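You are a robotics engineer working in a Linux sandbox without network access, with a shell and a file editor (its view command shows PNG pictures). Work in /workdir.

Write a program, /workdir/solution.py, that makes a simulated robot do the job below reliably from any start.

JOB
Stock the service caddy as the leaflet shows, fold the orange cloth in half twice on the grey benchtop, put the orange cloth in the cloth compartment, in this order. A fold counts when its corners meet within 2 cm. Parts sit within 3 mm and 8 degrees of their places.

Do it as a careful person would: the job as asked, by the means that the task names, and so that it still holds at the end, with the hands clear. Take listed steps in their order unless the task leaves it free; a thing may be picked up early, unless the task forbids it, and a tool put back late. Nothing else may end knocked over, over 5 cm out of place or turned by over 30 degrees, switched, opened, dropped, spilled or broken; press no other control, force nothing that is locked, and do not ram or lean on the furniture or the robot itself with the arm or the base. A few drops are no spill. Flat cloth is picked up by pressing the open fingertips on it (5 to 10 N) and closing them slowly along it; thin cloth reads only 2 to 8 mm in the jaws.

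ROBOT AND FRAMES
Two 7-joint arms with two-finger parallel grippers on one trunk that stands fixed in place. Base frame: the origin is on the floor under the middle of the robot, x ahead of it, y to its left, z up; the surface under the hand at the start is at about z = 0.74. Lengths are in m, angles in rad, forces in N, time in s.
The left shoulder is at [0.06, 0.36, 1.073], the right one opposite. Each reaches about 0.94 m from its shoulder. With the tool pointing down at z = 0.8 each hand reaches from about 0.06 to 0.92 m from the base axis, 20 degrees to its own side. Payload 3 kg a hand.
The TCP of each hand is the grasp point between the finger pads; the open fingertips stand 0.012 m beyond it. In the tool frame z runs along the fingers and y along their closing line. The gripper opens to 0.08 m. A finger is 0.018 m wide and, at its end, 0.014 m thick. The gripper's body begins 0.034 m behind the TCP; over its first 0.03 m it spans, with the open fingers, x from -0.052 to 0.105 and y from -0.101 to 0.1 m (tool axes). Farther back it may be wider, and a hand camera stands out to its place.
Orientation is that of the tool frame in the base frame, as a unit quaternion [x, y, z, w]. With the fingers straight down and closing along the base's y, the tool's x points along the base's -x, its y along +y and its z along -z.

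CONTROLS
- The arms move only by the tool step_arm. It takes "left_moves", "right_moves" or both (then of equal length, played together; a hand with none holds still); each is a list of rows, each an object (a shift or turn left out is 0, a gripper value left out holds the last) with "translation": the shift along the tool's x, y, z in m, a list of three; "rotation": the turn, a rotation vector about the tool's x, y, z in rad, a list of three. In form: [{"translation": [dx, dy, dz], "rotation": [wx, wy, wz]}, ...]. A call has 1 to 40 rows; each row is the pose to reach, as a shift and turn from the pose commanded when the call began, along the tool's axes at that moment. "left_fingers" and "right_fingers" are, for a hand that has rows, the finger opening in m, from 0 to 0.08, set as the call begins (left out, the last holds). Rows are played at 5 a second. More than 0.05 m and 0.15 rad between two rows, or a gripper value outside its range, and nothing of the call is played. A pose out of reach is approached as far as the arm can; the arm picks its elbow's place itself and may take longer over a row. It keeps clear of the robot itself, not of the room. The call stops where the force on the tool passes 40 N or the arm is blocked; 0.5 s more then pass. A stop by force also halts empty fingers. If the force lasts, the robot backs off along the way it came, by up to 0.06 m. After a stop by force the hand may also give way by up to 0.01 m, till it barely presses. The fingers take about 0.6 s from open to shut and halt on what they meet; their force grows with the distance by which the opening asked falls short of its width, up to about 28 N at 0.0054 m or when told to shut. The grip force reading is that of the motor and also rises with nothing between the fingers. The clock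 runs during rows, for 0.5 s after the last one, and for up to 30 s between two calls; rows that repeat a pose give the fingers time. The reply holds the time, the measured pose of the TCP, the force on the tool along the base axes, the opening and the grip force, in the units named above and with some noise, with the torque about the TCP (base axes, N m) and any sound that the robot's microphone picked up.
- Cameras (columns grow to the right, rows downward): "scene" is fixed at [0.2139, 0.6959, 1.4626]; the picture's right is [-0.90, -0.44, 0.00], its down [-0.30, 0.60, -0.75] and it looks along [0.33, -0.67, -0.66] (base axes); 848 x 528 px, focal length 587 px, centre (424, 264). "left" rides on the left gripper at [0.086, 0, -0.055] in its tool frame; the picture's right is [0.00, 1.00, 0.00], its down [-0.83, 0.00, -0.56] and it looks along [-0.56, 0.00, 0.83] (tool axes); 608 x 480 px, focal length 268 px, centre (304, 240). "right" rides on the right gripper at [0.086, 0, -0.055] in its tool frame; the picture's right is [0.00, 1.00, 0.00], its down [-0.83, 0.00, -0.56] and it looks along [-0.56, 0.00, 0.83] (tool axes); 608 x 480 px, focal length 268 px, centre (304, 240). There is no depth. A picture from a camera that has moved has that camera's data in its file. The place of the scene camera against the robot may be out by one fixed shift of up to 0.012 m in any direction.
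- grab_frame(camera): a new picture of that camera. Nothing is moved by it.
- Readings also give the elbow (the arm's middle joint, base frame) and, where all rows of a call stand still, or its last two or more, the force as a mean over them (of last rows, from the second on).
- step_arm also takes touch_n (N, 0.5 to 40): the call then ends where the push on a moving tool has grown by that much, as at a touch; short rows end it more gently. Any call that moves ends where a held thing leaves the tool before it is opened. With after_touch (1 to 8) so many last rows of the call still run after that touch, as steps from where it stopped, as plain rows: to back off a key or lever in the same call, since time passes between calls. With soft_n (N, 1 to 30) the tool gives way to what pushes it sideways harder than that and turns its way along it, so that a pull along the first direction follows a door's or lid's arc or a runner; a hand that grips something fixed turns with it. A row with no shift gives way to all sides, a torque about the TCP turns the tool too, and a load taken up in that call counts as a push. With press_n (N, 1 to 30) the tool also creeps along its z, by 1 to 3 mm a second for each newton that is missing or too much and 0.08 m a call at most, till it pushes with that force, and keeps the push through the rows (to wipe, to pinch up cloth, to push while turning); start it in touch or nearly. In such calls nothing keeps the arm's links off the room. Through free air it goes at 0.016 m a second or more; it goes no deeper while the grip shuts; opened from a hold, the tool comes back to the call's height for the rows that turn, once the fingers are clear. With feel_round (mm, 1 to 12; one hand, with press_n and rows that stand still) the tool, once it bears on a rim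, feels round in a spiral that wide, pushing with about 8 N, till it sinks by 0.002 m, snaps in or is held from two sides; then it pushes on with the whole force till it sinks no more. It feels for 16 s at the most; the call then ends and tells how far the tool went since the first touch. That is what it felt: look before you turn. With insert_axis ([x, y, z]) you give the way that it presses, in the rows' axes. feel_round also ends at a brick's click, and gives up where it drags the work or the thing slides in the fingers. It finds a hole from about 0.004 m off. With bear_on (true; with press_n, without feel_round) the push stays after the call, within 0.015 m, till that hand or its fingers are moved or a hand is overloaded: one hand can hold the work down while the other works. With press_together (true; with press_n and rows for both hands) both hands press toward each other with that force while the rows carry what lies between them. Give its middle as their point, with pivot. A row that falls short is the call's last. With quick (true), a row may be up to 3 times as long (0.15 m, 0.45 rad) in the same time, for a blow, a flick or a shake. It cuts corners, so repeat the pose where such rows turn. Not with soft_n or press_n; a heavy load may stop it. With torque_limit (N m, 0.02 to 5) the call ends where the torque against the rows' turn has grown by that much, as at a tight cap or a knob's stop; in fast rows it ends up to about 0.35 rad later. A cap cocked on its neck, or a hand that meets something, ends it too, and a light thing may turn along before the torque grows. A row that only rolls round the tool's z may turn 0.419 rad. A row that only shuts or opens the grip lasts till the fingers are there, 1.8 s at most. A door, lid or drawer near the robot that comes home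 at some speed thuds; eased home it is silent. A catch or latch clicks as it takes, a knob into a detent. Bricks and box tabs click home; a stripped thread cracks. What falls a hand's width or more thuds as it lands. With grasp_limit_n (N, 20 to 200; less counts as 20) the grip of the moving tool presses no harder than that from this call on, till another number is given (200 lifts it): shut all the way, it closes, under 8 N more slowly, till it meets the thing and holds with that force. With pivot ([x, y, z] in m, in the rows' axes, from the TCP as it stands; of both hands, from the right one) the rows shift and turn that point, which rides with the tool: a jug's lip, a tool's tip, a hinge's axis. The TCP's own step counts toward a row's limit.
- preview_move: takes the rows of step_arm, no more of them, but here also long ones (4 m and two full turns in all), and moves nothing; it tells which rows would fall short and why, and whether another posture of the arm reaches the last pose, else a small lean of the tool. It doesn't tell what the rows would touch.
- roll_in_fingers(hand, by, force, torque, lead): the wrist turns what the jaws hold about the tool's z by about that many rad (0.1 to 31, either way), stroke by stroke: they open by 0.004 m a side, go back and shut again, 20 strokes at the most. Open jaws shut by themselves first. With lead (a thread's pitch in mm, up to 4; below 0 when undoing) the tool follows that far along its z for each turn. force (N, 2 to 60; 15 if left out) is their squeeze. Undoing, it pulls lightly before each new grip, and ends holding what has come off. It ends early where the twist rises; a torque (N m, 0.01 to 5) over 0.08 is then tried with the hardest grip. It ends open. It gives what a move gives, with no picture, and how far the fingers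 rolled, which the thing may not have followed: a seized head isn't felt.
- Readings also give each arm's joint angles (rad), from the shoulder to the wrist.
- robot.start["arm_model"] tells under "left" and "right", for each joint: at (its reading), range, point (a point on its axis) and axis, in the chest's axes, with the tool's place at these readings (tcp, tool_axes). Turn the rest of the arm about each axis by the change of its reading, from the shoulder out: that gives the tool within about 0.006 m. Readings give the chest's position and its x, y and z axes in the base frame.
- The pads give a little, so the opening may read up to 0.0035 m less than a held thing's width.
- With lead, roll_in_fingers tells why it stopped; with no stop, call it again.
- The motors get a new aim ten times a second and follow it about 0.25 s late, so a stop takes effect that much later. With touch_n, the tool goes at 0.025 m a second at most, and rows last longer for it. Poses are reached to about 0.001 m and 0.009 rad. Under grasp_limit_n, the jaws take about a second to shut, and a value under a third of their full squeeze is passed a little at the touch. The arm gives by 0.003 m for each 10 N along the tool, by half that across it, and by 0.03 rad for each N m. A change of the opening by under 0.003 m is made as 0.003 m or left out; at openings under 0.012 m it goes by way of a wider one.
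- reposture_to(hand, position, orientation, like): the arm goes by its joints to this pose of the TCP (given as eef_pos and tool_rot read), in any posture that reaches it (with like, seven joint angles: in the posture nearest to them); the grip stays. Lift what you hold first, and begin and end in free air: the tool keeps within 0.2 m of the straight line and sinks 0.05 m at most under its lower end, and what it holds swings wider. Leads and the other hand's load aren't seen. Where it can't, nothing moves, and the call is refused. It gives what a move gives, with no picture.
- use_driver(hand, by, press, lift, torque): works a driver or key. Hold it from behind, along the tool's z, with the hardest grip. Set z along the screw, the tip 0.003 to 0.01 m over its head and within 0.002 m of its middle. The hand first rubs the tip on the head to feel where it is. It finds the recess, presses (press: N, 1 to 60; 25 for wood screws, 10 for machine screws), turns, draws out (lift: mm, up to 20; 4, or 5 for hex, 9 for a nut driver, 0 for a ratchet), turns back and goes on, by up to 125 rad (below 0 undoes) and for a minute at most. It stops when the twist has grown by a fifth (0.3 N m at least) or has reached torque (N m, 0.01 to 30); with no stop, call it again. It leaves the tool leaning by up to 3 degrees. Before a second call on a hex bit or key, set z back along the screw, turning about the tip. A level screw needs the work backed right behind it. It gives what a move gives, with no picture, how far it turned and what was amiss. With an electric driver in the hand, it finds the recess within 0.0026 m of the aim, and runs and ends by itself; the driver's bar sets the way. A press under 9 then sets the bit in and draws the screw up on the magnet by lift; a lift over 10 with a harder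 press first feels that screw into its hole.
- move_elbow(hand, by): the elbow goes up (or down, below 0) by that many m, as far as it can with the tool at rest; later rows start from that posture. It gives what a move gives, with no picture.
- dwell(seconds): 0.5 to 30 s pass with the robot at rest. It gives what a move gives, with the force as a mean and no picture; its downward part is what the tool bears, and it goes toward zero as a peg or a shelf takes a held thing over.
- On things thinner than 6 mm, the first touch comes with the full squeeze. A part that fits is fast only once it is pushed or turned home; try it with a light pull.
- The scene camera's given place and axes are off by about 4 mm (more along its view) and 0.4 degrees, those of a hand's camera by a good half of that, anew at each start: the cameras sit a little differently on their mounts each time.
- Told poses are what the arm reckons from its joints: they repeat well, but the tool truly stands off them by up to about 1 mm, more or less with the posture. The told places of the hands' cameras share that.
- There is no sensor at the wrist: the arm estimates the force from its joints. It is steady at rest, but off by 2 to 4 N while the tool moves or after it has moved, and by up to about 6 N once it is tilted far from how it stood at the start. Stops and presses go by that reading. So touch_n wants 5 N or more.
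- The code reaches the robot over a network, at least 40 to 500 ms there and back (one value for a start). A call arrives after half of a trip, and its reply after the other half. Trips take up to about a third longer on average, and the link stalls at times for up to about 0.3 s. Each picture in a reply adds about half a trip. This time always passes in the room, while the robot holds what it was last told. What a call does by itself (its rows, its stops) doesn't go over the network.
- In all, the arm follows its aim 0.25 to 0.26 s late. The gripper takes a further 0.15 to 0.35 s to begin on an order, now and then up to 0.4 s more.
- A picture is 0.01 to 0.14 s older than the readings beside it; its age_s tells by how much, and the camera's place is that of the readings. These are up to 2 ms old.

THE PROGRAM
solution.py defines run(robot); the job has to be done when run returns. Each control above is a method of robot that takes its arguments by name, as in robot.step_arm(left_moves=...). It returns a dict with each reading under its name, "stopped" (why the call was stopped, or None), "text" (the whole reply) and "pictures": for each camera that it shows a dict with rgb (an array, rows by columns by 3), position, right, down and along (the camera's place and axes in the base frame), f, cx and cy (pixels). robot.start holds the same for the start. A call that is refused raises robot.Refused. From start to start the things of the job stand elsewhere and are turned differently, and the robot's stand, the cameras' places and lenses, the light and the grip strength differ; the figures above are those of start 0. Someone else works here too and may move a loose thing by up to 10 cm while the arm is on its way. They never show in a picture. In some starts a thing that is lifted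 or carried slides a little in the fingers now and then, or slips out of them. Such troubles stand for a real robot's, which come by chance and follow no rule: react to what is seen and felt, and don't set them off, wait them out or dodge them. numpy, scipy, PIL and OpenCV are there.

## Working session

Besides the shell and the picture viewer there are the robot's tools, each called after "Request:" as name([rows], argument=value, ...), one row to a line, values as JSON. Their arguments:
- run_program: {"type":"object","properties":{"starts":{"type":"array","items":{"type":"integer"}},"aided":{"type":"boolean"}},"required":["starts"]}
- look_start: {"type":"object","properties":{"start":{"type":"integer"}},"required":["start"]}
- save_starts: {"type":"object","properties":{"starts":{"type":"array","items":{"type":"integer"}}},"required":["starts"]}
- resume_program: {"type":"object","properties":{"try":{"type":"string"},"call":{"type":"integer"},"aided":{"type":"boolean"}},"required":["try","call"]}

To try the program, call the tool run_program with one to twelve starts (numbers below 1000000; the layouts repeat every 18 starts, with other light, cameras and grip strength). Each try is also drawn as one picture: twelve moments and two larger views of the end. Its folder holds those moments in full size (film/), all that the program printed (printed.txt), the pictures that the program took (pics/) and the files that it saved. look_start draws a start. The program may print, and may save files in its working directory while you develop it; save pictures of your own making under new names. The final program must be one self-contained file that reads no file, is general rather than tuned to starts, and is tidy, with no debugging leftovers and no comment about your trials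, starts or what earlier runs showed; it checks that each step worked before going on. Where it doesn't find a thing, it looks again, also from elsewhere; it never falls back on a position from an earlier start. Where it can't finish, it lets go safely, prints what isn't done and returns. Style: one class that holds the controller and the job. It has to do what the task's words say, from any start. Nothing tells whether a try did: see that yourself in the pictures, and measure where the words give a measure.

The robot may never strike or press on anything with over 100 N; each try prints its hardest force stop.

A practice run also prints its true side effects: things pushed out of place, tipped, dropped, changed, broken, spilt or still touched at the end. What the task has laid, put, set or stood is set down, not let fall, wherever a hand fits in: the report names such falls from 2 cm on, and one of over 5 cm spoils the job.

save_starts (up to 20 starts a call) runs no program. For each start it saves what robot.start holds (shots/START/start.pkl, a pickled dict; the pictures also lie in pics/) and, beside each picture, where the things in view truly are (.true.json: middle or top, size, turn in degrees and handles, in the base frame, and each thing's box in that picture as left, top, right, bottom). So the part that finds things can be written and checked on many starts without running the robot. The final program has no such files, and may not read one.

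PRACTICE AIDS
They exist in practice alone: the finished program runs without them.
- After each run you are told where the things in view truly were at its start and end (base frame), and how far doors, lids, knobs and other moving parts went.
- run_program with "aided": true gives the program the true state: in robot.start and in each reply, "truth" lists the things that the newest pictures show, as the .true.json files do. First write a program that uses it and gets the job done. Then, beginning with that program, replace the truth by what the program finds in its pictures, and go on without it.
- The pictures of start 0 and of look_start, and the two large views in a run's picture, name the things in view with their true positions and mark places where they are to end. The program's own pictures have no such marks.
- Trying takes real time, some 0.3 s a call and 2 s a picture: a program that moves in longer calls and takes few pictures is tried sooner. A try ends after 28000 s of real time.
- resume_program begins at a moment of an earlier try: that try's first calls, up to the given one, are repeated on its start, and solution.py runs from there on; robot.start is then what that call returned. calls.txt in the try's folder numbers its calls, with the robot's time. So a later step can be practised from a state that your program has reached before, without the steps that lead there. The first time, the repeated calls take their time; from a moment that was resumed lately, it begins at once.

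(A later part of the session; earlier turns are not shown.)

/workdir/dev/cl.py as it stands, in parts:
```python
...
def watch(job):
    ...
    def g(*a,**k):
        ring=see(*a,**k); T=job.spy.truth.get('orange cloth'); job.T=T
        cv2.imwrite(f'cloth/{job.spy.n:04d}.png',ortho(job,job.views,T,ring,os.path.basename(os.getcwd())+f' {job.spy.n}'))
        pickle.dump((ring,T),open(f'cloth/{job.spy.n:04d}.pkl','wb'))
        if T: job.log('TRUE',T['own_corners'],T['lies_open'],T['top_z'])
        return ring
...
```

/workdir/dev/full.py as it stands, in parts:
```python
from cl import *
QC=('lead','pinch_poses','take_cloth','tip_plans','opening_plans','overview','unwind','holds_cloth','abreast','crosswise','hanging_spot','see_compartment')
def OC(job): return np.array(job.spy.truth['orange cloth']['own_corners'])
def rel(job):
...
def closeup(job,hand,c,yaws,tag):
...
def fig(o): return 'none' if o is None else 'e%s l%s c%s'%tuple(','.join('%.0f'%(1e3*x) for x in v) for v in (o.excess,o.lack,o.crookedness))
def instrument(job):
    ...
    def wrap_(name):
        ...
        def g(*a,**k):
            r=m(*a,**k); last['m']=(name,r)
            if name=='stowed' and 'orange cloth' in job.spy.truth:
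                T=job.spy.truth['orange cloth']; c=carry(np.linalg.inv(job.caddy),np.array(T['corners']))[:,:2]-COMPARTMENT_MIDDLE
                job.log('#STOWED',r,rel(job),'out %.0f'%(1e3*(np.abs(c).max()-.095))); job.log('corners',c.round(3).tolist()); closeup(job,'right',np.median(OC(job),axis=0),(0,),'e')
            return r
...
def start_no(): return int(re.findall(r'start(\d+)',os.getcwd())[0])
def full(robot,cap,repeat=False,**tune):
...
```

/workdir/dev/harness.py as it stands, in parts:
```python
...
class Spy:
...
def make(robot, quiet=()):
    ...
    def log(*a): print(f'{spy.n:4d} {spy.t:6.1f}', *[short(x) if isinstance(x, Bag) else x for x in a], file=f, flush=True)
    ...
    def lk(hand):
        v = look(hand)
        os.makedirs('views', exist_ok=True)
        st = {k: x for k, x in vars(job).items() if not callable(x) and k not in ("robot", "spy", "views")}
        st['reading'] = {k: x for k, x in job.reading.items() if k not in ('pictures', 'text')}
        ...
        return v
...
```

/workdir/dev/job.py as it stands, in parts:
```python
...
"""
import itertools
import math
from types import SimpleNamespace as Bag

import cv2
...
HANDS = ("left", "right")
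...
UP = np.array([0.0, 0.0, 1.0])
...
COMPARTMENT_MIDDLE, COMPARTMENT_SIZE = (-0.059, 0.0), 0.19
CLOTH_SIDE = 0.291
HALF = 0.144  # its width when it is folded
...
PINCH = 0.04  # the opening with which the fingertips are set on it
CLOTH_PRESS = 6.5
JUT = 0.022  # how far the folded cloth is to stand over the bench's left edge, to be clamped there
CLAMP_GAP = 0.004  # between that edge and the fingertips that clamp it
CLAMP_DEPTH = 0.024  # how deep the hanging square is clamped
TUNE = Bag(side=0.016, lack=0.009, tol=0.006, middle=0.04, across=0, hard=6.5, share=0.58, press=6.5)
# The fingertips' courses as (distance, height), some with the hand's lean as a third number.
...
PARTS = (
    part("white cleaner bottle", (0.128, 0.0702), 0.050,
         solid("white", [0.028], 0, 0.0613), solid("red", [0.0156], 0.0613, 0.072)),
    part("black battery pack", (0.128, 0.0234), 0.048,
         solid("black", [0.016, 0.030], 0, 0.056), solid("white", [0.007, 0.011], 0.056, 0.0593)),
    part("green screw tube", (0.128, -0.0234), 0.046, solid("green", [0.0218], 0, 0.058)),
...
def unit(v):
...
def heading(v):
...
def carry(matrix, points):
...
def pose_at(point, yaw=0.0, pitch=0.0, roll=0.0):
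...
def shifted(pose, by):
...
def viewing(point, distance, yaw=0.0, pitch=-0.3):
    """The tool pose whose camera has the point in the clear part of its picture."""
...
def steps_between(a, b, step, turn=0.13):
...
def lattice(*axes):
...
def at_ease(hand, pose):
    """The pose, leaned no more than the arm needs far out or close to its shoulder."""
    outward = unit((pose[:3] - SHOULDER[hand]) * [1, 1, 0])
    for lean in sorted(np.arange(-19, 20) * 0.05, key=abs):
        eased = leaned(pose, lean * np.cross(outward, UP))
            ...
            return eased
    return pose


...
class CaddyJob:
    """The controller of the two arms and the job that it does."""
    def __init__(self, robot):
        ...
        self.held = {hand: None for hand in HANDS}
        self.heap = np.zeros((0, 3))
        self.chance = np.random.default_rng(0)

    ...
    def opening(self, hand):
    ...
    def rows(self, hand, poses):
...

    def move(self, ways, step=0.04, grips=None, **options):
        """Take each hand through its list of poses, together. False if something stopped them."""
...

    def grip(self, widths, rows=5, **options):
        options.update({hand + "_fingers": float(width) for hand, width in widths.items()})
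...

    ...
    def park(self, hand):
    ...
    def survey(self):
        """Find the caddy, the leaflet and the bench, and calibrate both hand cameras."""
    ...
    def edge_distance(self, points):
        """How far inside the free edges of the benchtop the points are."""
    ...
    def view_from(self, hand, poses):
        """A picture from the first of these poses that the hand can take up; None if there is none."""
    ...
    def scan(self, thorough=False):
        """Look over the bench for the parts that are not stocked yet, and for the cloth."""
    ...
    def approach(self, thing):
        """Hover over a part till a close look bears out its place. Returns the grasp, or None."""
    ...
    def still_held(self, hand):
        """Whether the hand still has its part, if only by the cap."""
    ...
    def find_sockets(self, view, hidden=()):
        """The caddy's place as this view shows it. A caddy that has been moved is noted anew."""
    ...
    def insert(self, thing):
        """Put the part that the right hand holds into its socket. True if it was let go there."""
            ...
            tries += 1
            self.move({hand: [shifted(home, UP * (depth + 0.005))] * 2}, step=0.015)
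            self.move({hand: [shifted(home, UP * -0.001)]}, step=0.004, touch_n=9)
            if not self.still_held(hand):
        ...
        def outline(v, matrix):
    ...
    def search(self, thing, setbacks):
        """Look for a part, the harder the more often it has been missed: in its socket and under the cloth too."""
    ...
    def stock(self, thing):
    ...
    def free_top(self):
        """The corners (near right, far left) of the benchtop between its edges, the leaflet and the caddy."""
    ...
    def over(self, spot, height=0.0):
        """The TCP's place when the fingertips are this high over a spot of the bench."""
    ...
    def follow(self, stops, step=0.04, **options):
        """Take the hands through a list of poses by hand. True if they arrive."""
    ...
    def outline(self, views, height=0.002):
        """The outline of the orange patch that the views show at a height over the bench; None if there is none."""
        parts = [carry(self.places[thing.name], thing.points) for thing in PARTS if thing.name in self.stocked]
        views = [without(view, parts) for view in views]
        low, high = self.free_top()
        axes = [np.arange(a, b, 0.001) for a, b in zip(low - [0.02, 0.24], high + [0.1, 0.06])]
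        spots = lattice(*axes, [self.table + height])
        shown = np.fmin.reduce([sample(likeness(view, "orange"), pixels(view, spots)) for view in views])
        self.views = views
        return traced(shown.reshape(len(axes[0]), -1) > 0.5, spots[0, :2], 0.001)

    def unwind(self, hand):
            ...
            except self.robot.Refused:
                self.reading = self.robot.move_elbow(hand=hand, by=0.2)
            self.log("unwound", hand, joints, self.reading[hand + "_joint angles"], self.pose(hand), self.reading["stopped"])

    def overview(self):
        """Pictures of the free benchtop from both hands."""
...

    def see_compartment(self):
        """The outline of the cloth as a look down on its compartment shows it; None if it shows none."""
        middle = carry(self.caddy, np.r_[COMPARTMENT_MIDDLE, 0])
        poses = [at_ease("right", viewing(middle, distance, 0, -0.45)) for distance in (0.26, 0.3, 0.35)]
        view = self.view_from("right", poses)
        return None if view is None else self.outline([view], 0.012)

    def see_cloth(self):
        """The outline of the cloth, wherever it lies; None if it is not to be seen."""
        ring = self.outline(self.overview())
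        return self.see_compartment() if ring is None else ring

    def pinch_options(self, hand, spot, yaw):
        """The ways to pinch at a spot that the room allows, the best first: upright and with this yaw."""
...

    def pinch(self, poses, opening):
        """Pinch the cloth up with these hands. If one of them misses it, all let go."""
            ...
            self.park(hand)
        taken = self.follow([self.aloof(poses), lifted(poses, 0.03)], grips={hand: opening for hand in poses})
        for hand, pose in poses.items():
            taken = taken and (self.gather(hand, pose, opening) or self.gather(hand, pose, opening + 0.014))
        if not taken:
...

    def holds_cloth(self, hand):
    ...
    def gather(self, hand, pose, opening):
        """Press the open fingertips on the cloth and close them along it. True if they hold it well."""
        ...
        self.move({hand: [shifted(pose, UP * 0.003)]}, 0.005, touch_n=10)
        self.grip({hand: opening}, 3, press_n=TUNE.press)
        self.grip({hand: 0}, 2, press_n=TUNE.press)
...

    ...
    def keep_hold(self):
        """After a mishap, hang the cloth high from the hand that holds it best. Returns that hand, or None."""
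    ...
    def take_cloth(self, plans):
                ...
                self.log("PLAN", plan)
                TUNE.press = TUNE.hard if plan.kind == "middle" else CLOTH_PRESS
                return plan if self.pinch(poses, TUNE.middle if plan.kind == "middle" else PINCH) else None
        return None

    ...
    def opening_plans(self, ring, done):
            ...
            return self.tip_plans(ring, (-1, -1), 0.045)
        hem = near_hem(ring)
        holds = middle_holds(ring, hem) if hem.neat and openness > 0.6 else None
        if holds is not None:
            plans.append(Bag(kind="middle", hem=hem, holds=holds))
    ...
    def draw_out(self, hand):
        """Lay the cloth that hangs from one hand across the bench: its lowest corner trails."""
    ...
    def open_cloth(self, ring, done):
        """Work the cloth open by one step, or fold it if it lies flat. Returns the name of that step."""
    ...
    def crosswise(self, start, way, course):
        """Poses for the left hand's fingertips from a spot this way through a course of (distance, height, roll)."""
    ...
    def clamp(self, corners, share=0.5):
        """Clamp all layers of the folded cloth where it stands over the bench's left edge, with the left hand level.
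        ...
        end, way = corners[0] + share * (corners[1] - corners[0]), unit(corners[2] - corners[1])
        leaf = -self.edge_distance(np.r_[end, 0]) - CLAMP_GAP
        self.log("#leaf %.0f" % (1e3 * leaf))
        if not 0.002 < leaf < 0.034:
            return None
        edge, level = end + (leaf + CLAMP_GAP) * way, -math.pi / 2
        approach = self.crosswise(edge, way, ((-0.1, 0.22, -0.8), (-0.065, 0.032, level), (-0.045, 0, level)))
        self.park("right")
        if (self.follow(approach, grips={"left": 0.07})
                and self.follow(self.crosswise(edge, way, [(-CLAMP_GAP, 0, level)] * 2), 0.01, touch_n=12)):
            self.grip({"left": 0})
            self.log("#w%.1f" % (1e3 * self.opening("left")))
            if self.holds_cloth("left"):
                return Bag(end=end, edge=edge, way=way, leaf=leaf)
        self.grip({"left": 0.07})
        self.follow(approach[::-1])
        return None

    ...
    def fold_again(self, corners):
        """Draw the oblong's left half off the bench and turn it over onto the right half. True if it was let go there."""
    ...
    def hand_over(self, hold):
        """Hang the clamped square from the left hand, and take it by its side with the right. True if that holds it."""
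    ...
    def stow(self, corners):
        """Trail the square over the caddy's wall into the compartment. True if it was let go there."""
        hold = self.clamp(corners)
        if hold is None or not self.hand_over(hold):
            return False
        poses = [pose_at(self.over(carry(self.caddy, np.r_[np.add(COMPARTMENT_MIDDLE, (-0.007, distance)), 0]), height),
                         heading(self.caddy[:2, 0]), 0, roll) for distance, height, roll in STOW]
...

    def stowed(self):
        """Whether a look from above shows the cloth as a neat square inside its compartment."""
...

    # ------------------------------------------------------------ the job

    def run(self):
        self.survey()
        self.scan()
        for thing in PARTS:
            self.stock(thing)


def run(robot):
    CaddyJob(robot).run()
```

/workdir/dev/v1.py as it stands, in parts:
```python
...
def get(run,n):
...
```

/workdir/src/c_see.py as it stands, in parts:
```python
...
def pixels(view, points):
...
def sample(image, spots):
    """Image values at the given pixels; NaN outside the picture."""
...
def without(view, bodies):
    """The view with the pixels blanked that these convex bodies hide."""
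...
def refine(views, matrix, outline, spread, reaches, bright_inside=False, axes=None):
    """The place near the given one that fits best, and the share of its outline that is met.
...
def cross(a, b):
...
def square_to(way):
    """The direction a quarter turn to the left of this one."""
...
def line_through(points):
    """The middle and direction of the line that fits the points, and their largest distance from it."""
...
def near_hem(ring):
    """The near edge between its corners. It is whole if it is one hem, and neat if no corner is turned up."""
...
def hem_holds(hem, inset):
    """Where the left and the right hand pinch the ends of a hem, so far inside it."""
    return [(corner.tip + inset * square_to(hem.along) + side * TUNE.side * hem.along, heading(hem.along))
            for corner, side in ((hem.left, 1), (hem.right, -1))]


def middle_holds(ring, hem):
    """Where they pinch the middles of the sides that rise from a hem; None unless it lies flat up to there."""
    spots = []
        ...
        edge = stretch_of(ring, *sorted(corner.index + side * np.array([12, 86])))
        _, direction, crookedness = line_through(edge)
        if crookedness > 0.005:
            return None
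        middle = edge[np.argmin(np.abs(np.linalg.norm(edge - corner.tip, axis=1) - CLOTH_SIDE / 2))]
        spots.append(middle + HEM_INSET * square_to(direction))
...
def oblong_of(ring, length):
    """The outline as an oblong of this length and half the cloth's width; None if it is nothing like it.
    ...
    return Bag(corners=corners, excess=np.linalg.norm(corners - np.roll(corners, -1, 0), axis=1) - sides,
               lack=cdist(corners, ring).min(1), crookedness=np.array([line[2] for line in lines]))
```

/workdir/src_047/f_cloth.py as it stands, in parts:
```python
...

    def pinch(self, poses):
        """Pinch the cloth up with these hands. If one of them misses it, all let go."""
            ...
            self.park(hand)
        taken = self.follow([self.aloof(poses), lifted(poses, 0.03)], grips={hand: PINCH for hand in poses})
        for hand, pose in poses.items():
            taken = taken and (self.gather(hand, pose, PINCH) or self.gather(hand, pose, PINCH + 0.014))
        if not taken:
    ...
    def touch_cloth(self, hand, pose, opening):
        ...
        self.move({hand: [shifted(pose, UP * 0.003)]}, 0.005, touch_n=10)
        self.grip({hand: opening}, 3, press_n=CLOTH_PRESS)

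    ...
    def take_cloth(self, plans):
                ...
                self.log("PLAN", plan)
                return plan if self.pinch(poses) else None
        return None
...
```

```bash
cd /workdir; cp -r src /tmp/src_bak_060; python3 - <<'E'
import re
def sub(f,a,b,n=1):
    s=open('src/'+f).read(); assert s.count(a)>=1,(f,a); open('src/'+f,'w').write(s.replace(a,b) if n==0 else s.replace(a,b,n))
sub('a_head.py','import math\n','import math\nimport re\n')
sub('a_head.py','JUT = 0.022','JUT = 0.024'); sub('a_head.py','CLAMP_GAP = 0.004','CLAMP_GAP = 0.0065')
sub('a_head.py','TUNE = Bag(side=0.016, lack=0.009, tol=0.006, middle=0.04, across=0, hard=6.5, share=0.58, press=6.5)','TUNE = Bag(side=0.016, lack=0.009, share=0.58, diagonal=(0, 0))')
sub('b_geom.py','np.arange(-19, 20) * 0.05','np.arange(-22, 23) * 0.05')
s=open('src/d_ctrl.py').read()
a=s.index('    def move(self'); b=s.index('    def grip(self')
s=s[:a]+'''    def tracks(self, ways, step):
        """For each hand, poses no more than a step apart that lead through its list."""
        tracks = {hand: [self.pose(hand)] for hand in ways}
        for goals in zip(*ways.values()):
            count = max(steps_between(tracks[hand][-1], goal, step) for hand, goal in zip(ways, goals))
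            for hand, goal in zip(ways, goals):
                tracks[hand] += list(np.linspace(tracks[hand][-1], goal, count + 1)[1:])
        return {hand: track[1:] for hand, track in tracks.items()}

    def move(self, ways, step=0.04, grips=None, **options):
        """Take each hand through its list of poses, together. False if something stopped them."""
        options.update({hand + "_fingers": float(width) for hand, width in (grips or {}).items()})
        tracks, setbacks = self.tracks(ways, step), 0
        while any(tracks.values()):
            count = 20 if any(abs(t[:40][-1][3] - t[0][3]) > 2.6 for t in tracks.values()) else 40
            moves = {hand + "_moves": self.rows(hand, track[:count]) for hand, track in tracks.items()}
            self.reading = self.robot.step_arm(**moves, **options)
            short = re.search(r"out of reach.*?row (\\d+)", self.reading["text"])
            if self.reading["stopped"] or short and setbacks == 3:
                return False
            if short:
                setbacks += 1
                for hand in tracks:
                    self.raise_elbow(hand)
                tracks = self.tracks({hand: track[int(short[1]):] or track[-1:] for hand, track in tracks.items()}, step)
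            else:
                tracks = {hand: track[count:] for hand, track in tracks.items()}
                if any(t and np.linalg.norm((t[0] - self.pose(hand))[:3]) > 0.048 for hand, t in tracks.items()):
                    return False
        return True

    def raise_elbow(self, hand):
        with contextlib.suppress(self.robot.Refused):
            self.reading = self.robot.move_elbow(hand=hand, by=0.2)

'''+s[b:]
s=s.replace('        self.heap = np.zeros((0, 3))\n','        self.heap, self.cloth_views = np.zeros((0, 3)), []\n')
open('src/d_ctrl.py','w').write(s)
sub('a_head.py','import itertools\n','import contextlib\nimport itertools\n')
sub('e_parts.py','''            self.move({hand: [shifted(home, UP * (depth + 0.005))] * 2}, step=0.015)
''','''            self.move({hand: [shifted(home, UP * (depth + 0.028))]}, step=0.015)
''')
sub('f_cloth.py','self.reading = self.robot.move_elbow(hand=hand, by=0.2)','self.raise_elbow(hand)')
sub('f_cloth.py','''        views = [without(view, parts) for view in views]
''','''        self.cloth_views = [without(view, parts) for view in views]
''')
sub('f_cloth.py','''pixels(view, spots)) for view in views])
        self.views = views
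''','''pixels(view, spots)) for view in self.cloth_views])
''')
sub('f_cloth.py','press_n=TUNE.press','press_n=CLOTH_PRESS',0)
sub('f_cloth.py','''                TUNE.press = TUNE.hard if plan.kind == "middle" else CLOTH_PRESS
                return plan if self.pinch(poses, TUNE.middle if plan.kind == "middle" else PINCH) else None''','''                return plan if self.pinch(poses) else None''')
sub('f_cloth.py','def pinch(self, poses, opening):','def pinch(self, poses):')
sub('f_cloth.py','grips={hand: opening for hand in poses})\n        for hand, pose in poses.items():\n            taken = taken and (self.gather(hand, pose, opening) or self.gather(hand, pose, opening + 0.014))','grips={hand: PINCH for hand in poses})\n        for hand, pose in poses.items():\n            taken = taken and (self.gather(hand, pose, PINCH) or self.gather(hand, pose, PINCH + 0.014))')
sub('f_cloth.py','''    def see_compartment(self):
        """The outline of the cloth as a look down on its compartment shows it; None if it shows none."""
        middle = carry(self.caddy, np.r_[COMPARTMENT_MIDDLE, 0])
        poses = [at_ease("right", viewing(middle, distance, 0, -0.45)) for distance in (0.26, 0.3, 0.35)]
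        view = self.view_from("right", poses)
        return None if view is None else self.outline([view], 0.012)
''','''    def see_compartment(self):
        """Look down on the caddy. Returns the outline of the cloth there; None if it is not there."""
        middle = carry(self.caddy, np.r_[COMPARTMENT_MIDDLE, 0])
        poses = [at_ease("right", viewing(middle, distance, 0, -0.45)) for distance in (0.26, 0.3, 0.35)]
        view = self.view_from("right", poses)
        if view is None:
            return None
        self.find_sockets(view)
        return self.outline([view], 0.012)
''')
sub('f_cloth.py','''        hem = near_hem(ring)
        holds = middle_holds(ring, hem) if hem.neat and openness > 0.6 else None
''','''        hem, (low, high) = near_hem(ring), self.free_top()
        flat = min(0.235, high[0] - low[0] - 0.08) - 0.025 * max(0, done[-3:].count("hem") - 1)
        holds = middle_holds(ring, hem, flat) if hem.neat and openness > 0.6 else None
''')
sub('c_see.py','''def middle_holds(ring, hem):
    """Where they pinch the middles of the sides that rise from a hem; None unless it lies flat up to there."""''','''def middle_holds(ring, hem, length):
    """Where they pinch the middles of the sides that rise from a hem; None unless these run straight for a length."""''')
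sub('c_see.py','''        _, direction, crookedness = line_through(edge)
        if crookedness > 0.005:
            return None
''','''        point, direction, crookedness = line_through(edge)
        in_line = ring[np.abs(cross(ring - point, direction)) < 0.012]
        if crookedness > 0.005 or np.linalg.norm(in_line - corner.tip, axis=1).max() < length:
            return None
''')
sub('c_see.py','''    return [(corner.tip + inset * square_to(hem.along) + side * TUNE.side * hem.along, heading(hem.along))
            for corner, side in ((hem.left, 1), (hem.right, -1))]''','''    return [(corner.tip + max(inset, 0.016) * square_to(hem.along) + side * 0.016 * hem.along, heading(hem.along) + side * math.pi / 4)
            if diagonal else (corner.tip + inset * square_to(hem.along) + side * TUNE.side * hem.along, heading(hem.along))
            for corner, side, diagonal in zip((hem.left, hem.right), (1, -1), TUNE.diagonal)]''')
sub('c_see.py','''               lack=cdist(corners, ring).min(1), crookedness=np.array([line[2] for line in lines]))''','''               lack=cdist(corners, ring).min(1), crookedness=np.array([line[2] for line in lines]),
               slant=(corners[2] - corners[3]) @ unit(corners[0] - corners[3]))


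def roughness(view, corners, z, margins):
    """The contrast of the strongest crease that a view shows inside an oblong, less a margin at each side."""
    across, along = corners[1] - corners[0], corners[3] - corners[0]
    u, v = [np.arange(first, length - last, 0.001) / length for length, first, last
            in zip(np.linalg.norm([across, along], axis=1), margins[[3, 0]], margins[[1, 2]])]
    shares = lattice(u, v)
    spots = corners[0] + shares @ [across, along] + shares.prod(1, keepdims=True) * (corners[2] - corners[1] - along)
    light = np.log(sample(view.rgb, pixels(view, np.c_[spots, np.full(len(spots), z)]))[:, :2].sum(1) + 0.01)
    fine, coarse = [cv2.GaussianBlur(light.reshape(len(u), -1), (0, 0), blur) for blur in (2, 8)]
    return np.nan_to_num(np.abs(fine - coarse)).max()''')
sub('f_cloth.py','''        leaf = -self.edge_distance(np.r_[end, 0]) - CLAMP_GAP
        self.log("#leaf %.0f" % (1e3 * leaf))
        if not 0.002 < leaf < 0.034:
            return None
        edge, level = end + (leaf + CLAMP_GAP) * way, -math.pi / 2
''','''        jut = -self.edge_distance(np.r_[end, 0])
        self.log("#jut %.0f" % (1e3 * jut))
        if not 0.002 < jut - CLAMP_GAP < 0.034:
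            return None
        edge, level = end + jut * way, -math.pi / 2
''')
sub('f_cloth.py','''        if (self.follow(approach, grips={"left": 0.07})
                and self.follow(self.crosswise(edge, way, [(-CLAMP_GAP, 0, level)] * 2), 0.01, touch_n=12)):
            self.grip({"left": 0})
            self.log("#w%.1f" % (1e3 * self.opening("left")))
            if self.holds_cloth("left"):
                return Bag(end=end, edge=edge, way=way, leaf=leaf)
        self.grip({"left": 0.07})
        self.follow(approach[::-1])
''','''        if self.follow(approach, grips={"left": 0.07}):
            for gap in (CLAMP_GAP, CLAMP_GAP + 0.003):
                if not self.follow(self.crosswise(edge, way, [(-gap, 0, level)] * 2), 0.01, touch_n=12):
                    break
                self.grip({"left": 0})
                self.log("#w%.1f" % (1e3 * self.opening("left")))
                if self.holds_cloth("left") and not self.reading["stopped"]:
                    return Bag(end=end, edge=edge, way=way, leaf=jut - gap)
                self.grip({"left": 0.07})
        self.follow(approach[::-1])
''')
sub('f_cloth.py','''        hold = self.clamp(corners)
        if hold is None or not self.hand_over(hold):''','''        self.see_compartment()
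        hold = self.clamp(corners)
        if hold is None or not self.hand_over(hold):''')
sub('f_cloth.py','(-0.007, distance)','(0, distance)')
s=open('src/f_cloth.py').read()
s=s[:s.index('    def stowed(self):')]+'''    def folded_once(self, ring, lenience):
        """The corners of the cloth if it lies smooth and its halves meet; else None."""
        oblong = oblong_of(ring, CLOTH_SIDE)
        if oblong is None:
            return None
        rough = roughness(self.cloth_views[0], oblong.corners, self.table + 0.003, np.array([0.037, 0.012, 0.012, 0.012]))
        faults = np.abs(np.r_[oblong.excess[::2] / 0.007, oblong.lack[2] / 0.009, oblong.slant / 0.0065, rough / 0.065])
        self.log("#q", faults.round(1).tolist())
        return oblong.corners if faults.max() < lenience else None

    def folded_twice(self, ring, corner, lenience):
        """The corners of the cloth if it lies as a neat square, with its own corners at this one; else None."""
        square = None if ring is None else oblong_of(ring, HALF)
        if square is None:
            return None
        rough = roughness(self.cloth_views[0], square.corners, self.table + 0.006, np.full(4, 0.012))
        faults = np.abs(np.r_[square.excess / 0.011, square.lack[corner] / 0.01, rough / 0.17])
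        self.log("#q", faults.round(1).tolist())
        return square.corners if faults.max() < lenience else None

    def stowed(self, lenience):
        """Whether a look from above shows the cloth as a neat square inside its compartment."""
        ring = self.see_compartment()
        if self.folded_twice(ring, 1, lenience) is None:
            return False
        local = carry(np.linalg.inv(self.caddy), np.c_[ring, np.full(len(ring), self.table)])
        return np.abs(local[:, :2] - COMPARTMENT_MIDDLE).max() < COMPARTMENT_SIZE / 2 + 0.002

    def pack_cloth(self, done=None):
        """Fold the cloth twice and stow it. Where a step has not come out right, the folding begins anew."""
        bench, share = refine(self.overview(), self.bench, bench_outline, (0.003, 0.003, 0, 0, 0, 0.005), (4, 2, 1.5), True)
        if share > 0.5:
            self.bench = bench
        done = done or ["stocking"]
        for _ in range(150):
            ring = self.see_cloth()
            if ring is None:
                raise RuntimeError("the cloth is not to be seen")
            lenience = 1 + 0.08 * max(0, done.count(done[-1]) - 2)
            oblong = self.folded_once(ring, lenience) if done[-1] == "first fold" else None
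            square = self.folded_twice(ring, 2, lenience) if done[-1] == "second fold" else None
            if oblong is not None:
                done.append("second fold" if self.fold_again(oblong) else "mishap")
            elif square is not None:
                done.append("stowing")
                if self.stow(square) and self.stowed(lenience):
                    return
            else:
                done.append(self.open_cloth(ring, done))
            holder = self.keep_hold()
            if holder is not None:
                done.append(holder if self.draw_out(holder) else "mishap")
        raise RuntimeError("the cloth could not be folded and stowed")
'''
open('src/f_cloth.py','w').write(s)
open('src/z_run.py','w').write('''
    # ------------------------------------------------------------ the job

    def put_down(self, hand):
        """Lower what the hand holds onto the free benchtop, and let go of it."""
        low, high = self.free_top()
        pose = self.pose(hand)
        above = pose_at(np.r_[np.clip(pose[:2], low + 0.08, high - 0.12), max(pose[2], self.table + 0.17)], *pose[3:])
        self.move({hand: [np.r_[pose[:2], above[2:]], above]}, 0.02)
        self.move({hand: [np.r_[self.over(above, 0.004), above[3:]]]}, 0.005, touch_n=8)
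        self.grip({hand: min(0.08, self.opening(hand) + 0.02)})
        self.held[hand] = None
        self.move({hand: [above]}, 0.02)

    def run(self):
        undone = [f"stock the {thing.name}" for thing in PARTS] + ["fold the cloth twice and put it in its compartment"]
        try:
            self.survey()
            self.scan()
            for thing in PARTS:
                self.stock(thing)
                undone.pop(0)
            self.pack_cloth()
            print("The caddy is stocked and the folded cloth lies in its compartment.")
        except Exception as reason:
            print(f"Stopped: {reason}. Not done: {'; '.join(undone)}.")
        if self.bench is not None:
            for hand in HANDS:
                if self.still_held(hand) or self.holds_cloth(hand):
                    self.put_down(hand)
            for hand in HANDS:
                self.park(hand)


def run(robot):
    CaddyJob(robot).run()
''')
E
sed -i 's/job\.views/job.cloth_views/' dev/cl.py
sed -i 's/("robot", "spy", "views")/("robot", "spy", "views", "cloth_views")/; s/QUIET = set(.tool pose/QUIET = set(\x27tracks tool pose/' dev/harness.py
cat > dev/build.sh <<'E'
#!/bin/bash
cat /workdir/src/*.py > /workdir/dev/job.py
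grep -v '^ *self\.log(' /workdir/dev/job.py > /workdir/dev/final.py
E
sh dev/build.sh; python3 -m pyflakes dev/final.py 2>/dev/null || python3 -c "import ast;ast.parse(open('dev/final.py').read())"; grep -n "self.fig\|self.views\|TUNE" dev/final.py | cut -c1-140
```

```text
45:TUNE = Bag(side=0.016, lack=0.009, share=0.58, diagonal=(0, 0))
703:               neat=whole and max(left.lack, right.lack) < TUNE.lack)
709:            if diagonal else (corner.tip + inset * square_to(hem.along) + side * TUNE.side * hem.along, heading(hem.along))
710:            for corner, side, diagonal in zip((hem.left, hem.right), (1, -1), TUNE.diagonal)]
1865:        hold = self.clamp(corners, TUNE.share)
```

```bash
cd /workdir; python3 - <<'E'
s=open('dev/full.py').read()
s=s.replace("""job.log('#STOWED',r,rel(job),'out %.0f'%(1e3*(np.abs(c).max()-.095))); job.log('corners',c.round(3).tolist()); closeup(job,'right',np.median(OC(job),axis=0),(0,),'e')""",
"""ring=job.outline(job.cloth_views,.012); job.log('#STOWED',r,rel(job),fig(None if ring is None else oblong_of(ring,HALF)),'out %.0f'%(1e3*(np.abs(c).max()-.095))); job.log('corners',c.round(3).tolist())
                mid=carry(job.caddy,np.r_[COMPARTMENT_MIDDLE,0])
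                for yaw,pt in ((math.pi/2,.45),(.5,.35)):
                    v=job.view_from('right',[at_ease('right',viewing(mid,d,yaw,pt)) for d in (.24,.28,.33)]); job.log('OBLIQUE',yaw,v is not None)""")
s=s.replace("QC=('lead',","QC=('folded_once','folded_twice','find_sockets','lead',")
open('dev/full.py','w').write(s)
E
cat > solution.py <<'E'
import sys; sys.path.insert(0,'/workdir/dev')
from full import *
def run(robot): full(robot,1500,True,diagonal=(1,start_no()%2))
E
cd dev; python3 -c "
from v1 import *
ring,T,vs,job=get('056_start37',376); job.cloth_views=vs; job.log=print; job.folded_once(ring,1)
ring,T,vs,job=get('056_start37',393); job.cloth_views=vs; job.log=print; job.folded_twice(ring,2,1)
ring,T,vs,job=get('056_start39',261); print(hem_holds(near_hem(ring),.013),middle_holds(ring,near_hem(ring),.235))
"
```

```text
#q [0.4, 0.1, 0.7, 0.2, 0.5]
#q [0.5, 0.1, 0.0, 0.0, 0.4, 0.2]
[(array([0.3419, 0.1   ]), -1.522515356621388), (array([ 0.3539, -0.1478]), -1.522515356621388)] [(array([0.4739, 0.1172]), -1.522515356621388), (array([ 0.4854, -0.1408]), -1.522515356621388)]
```

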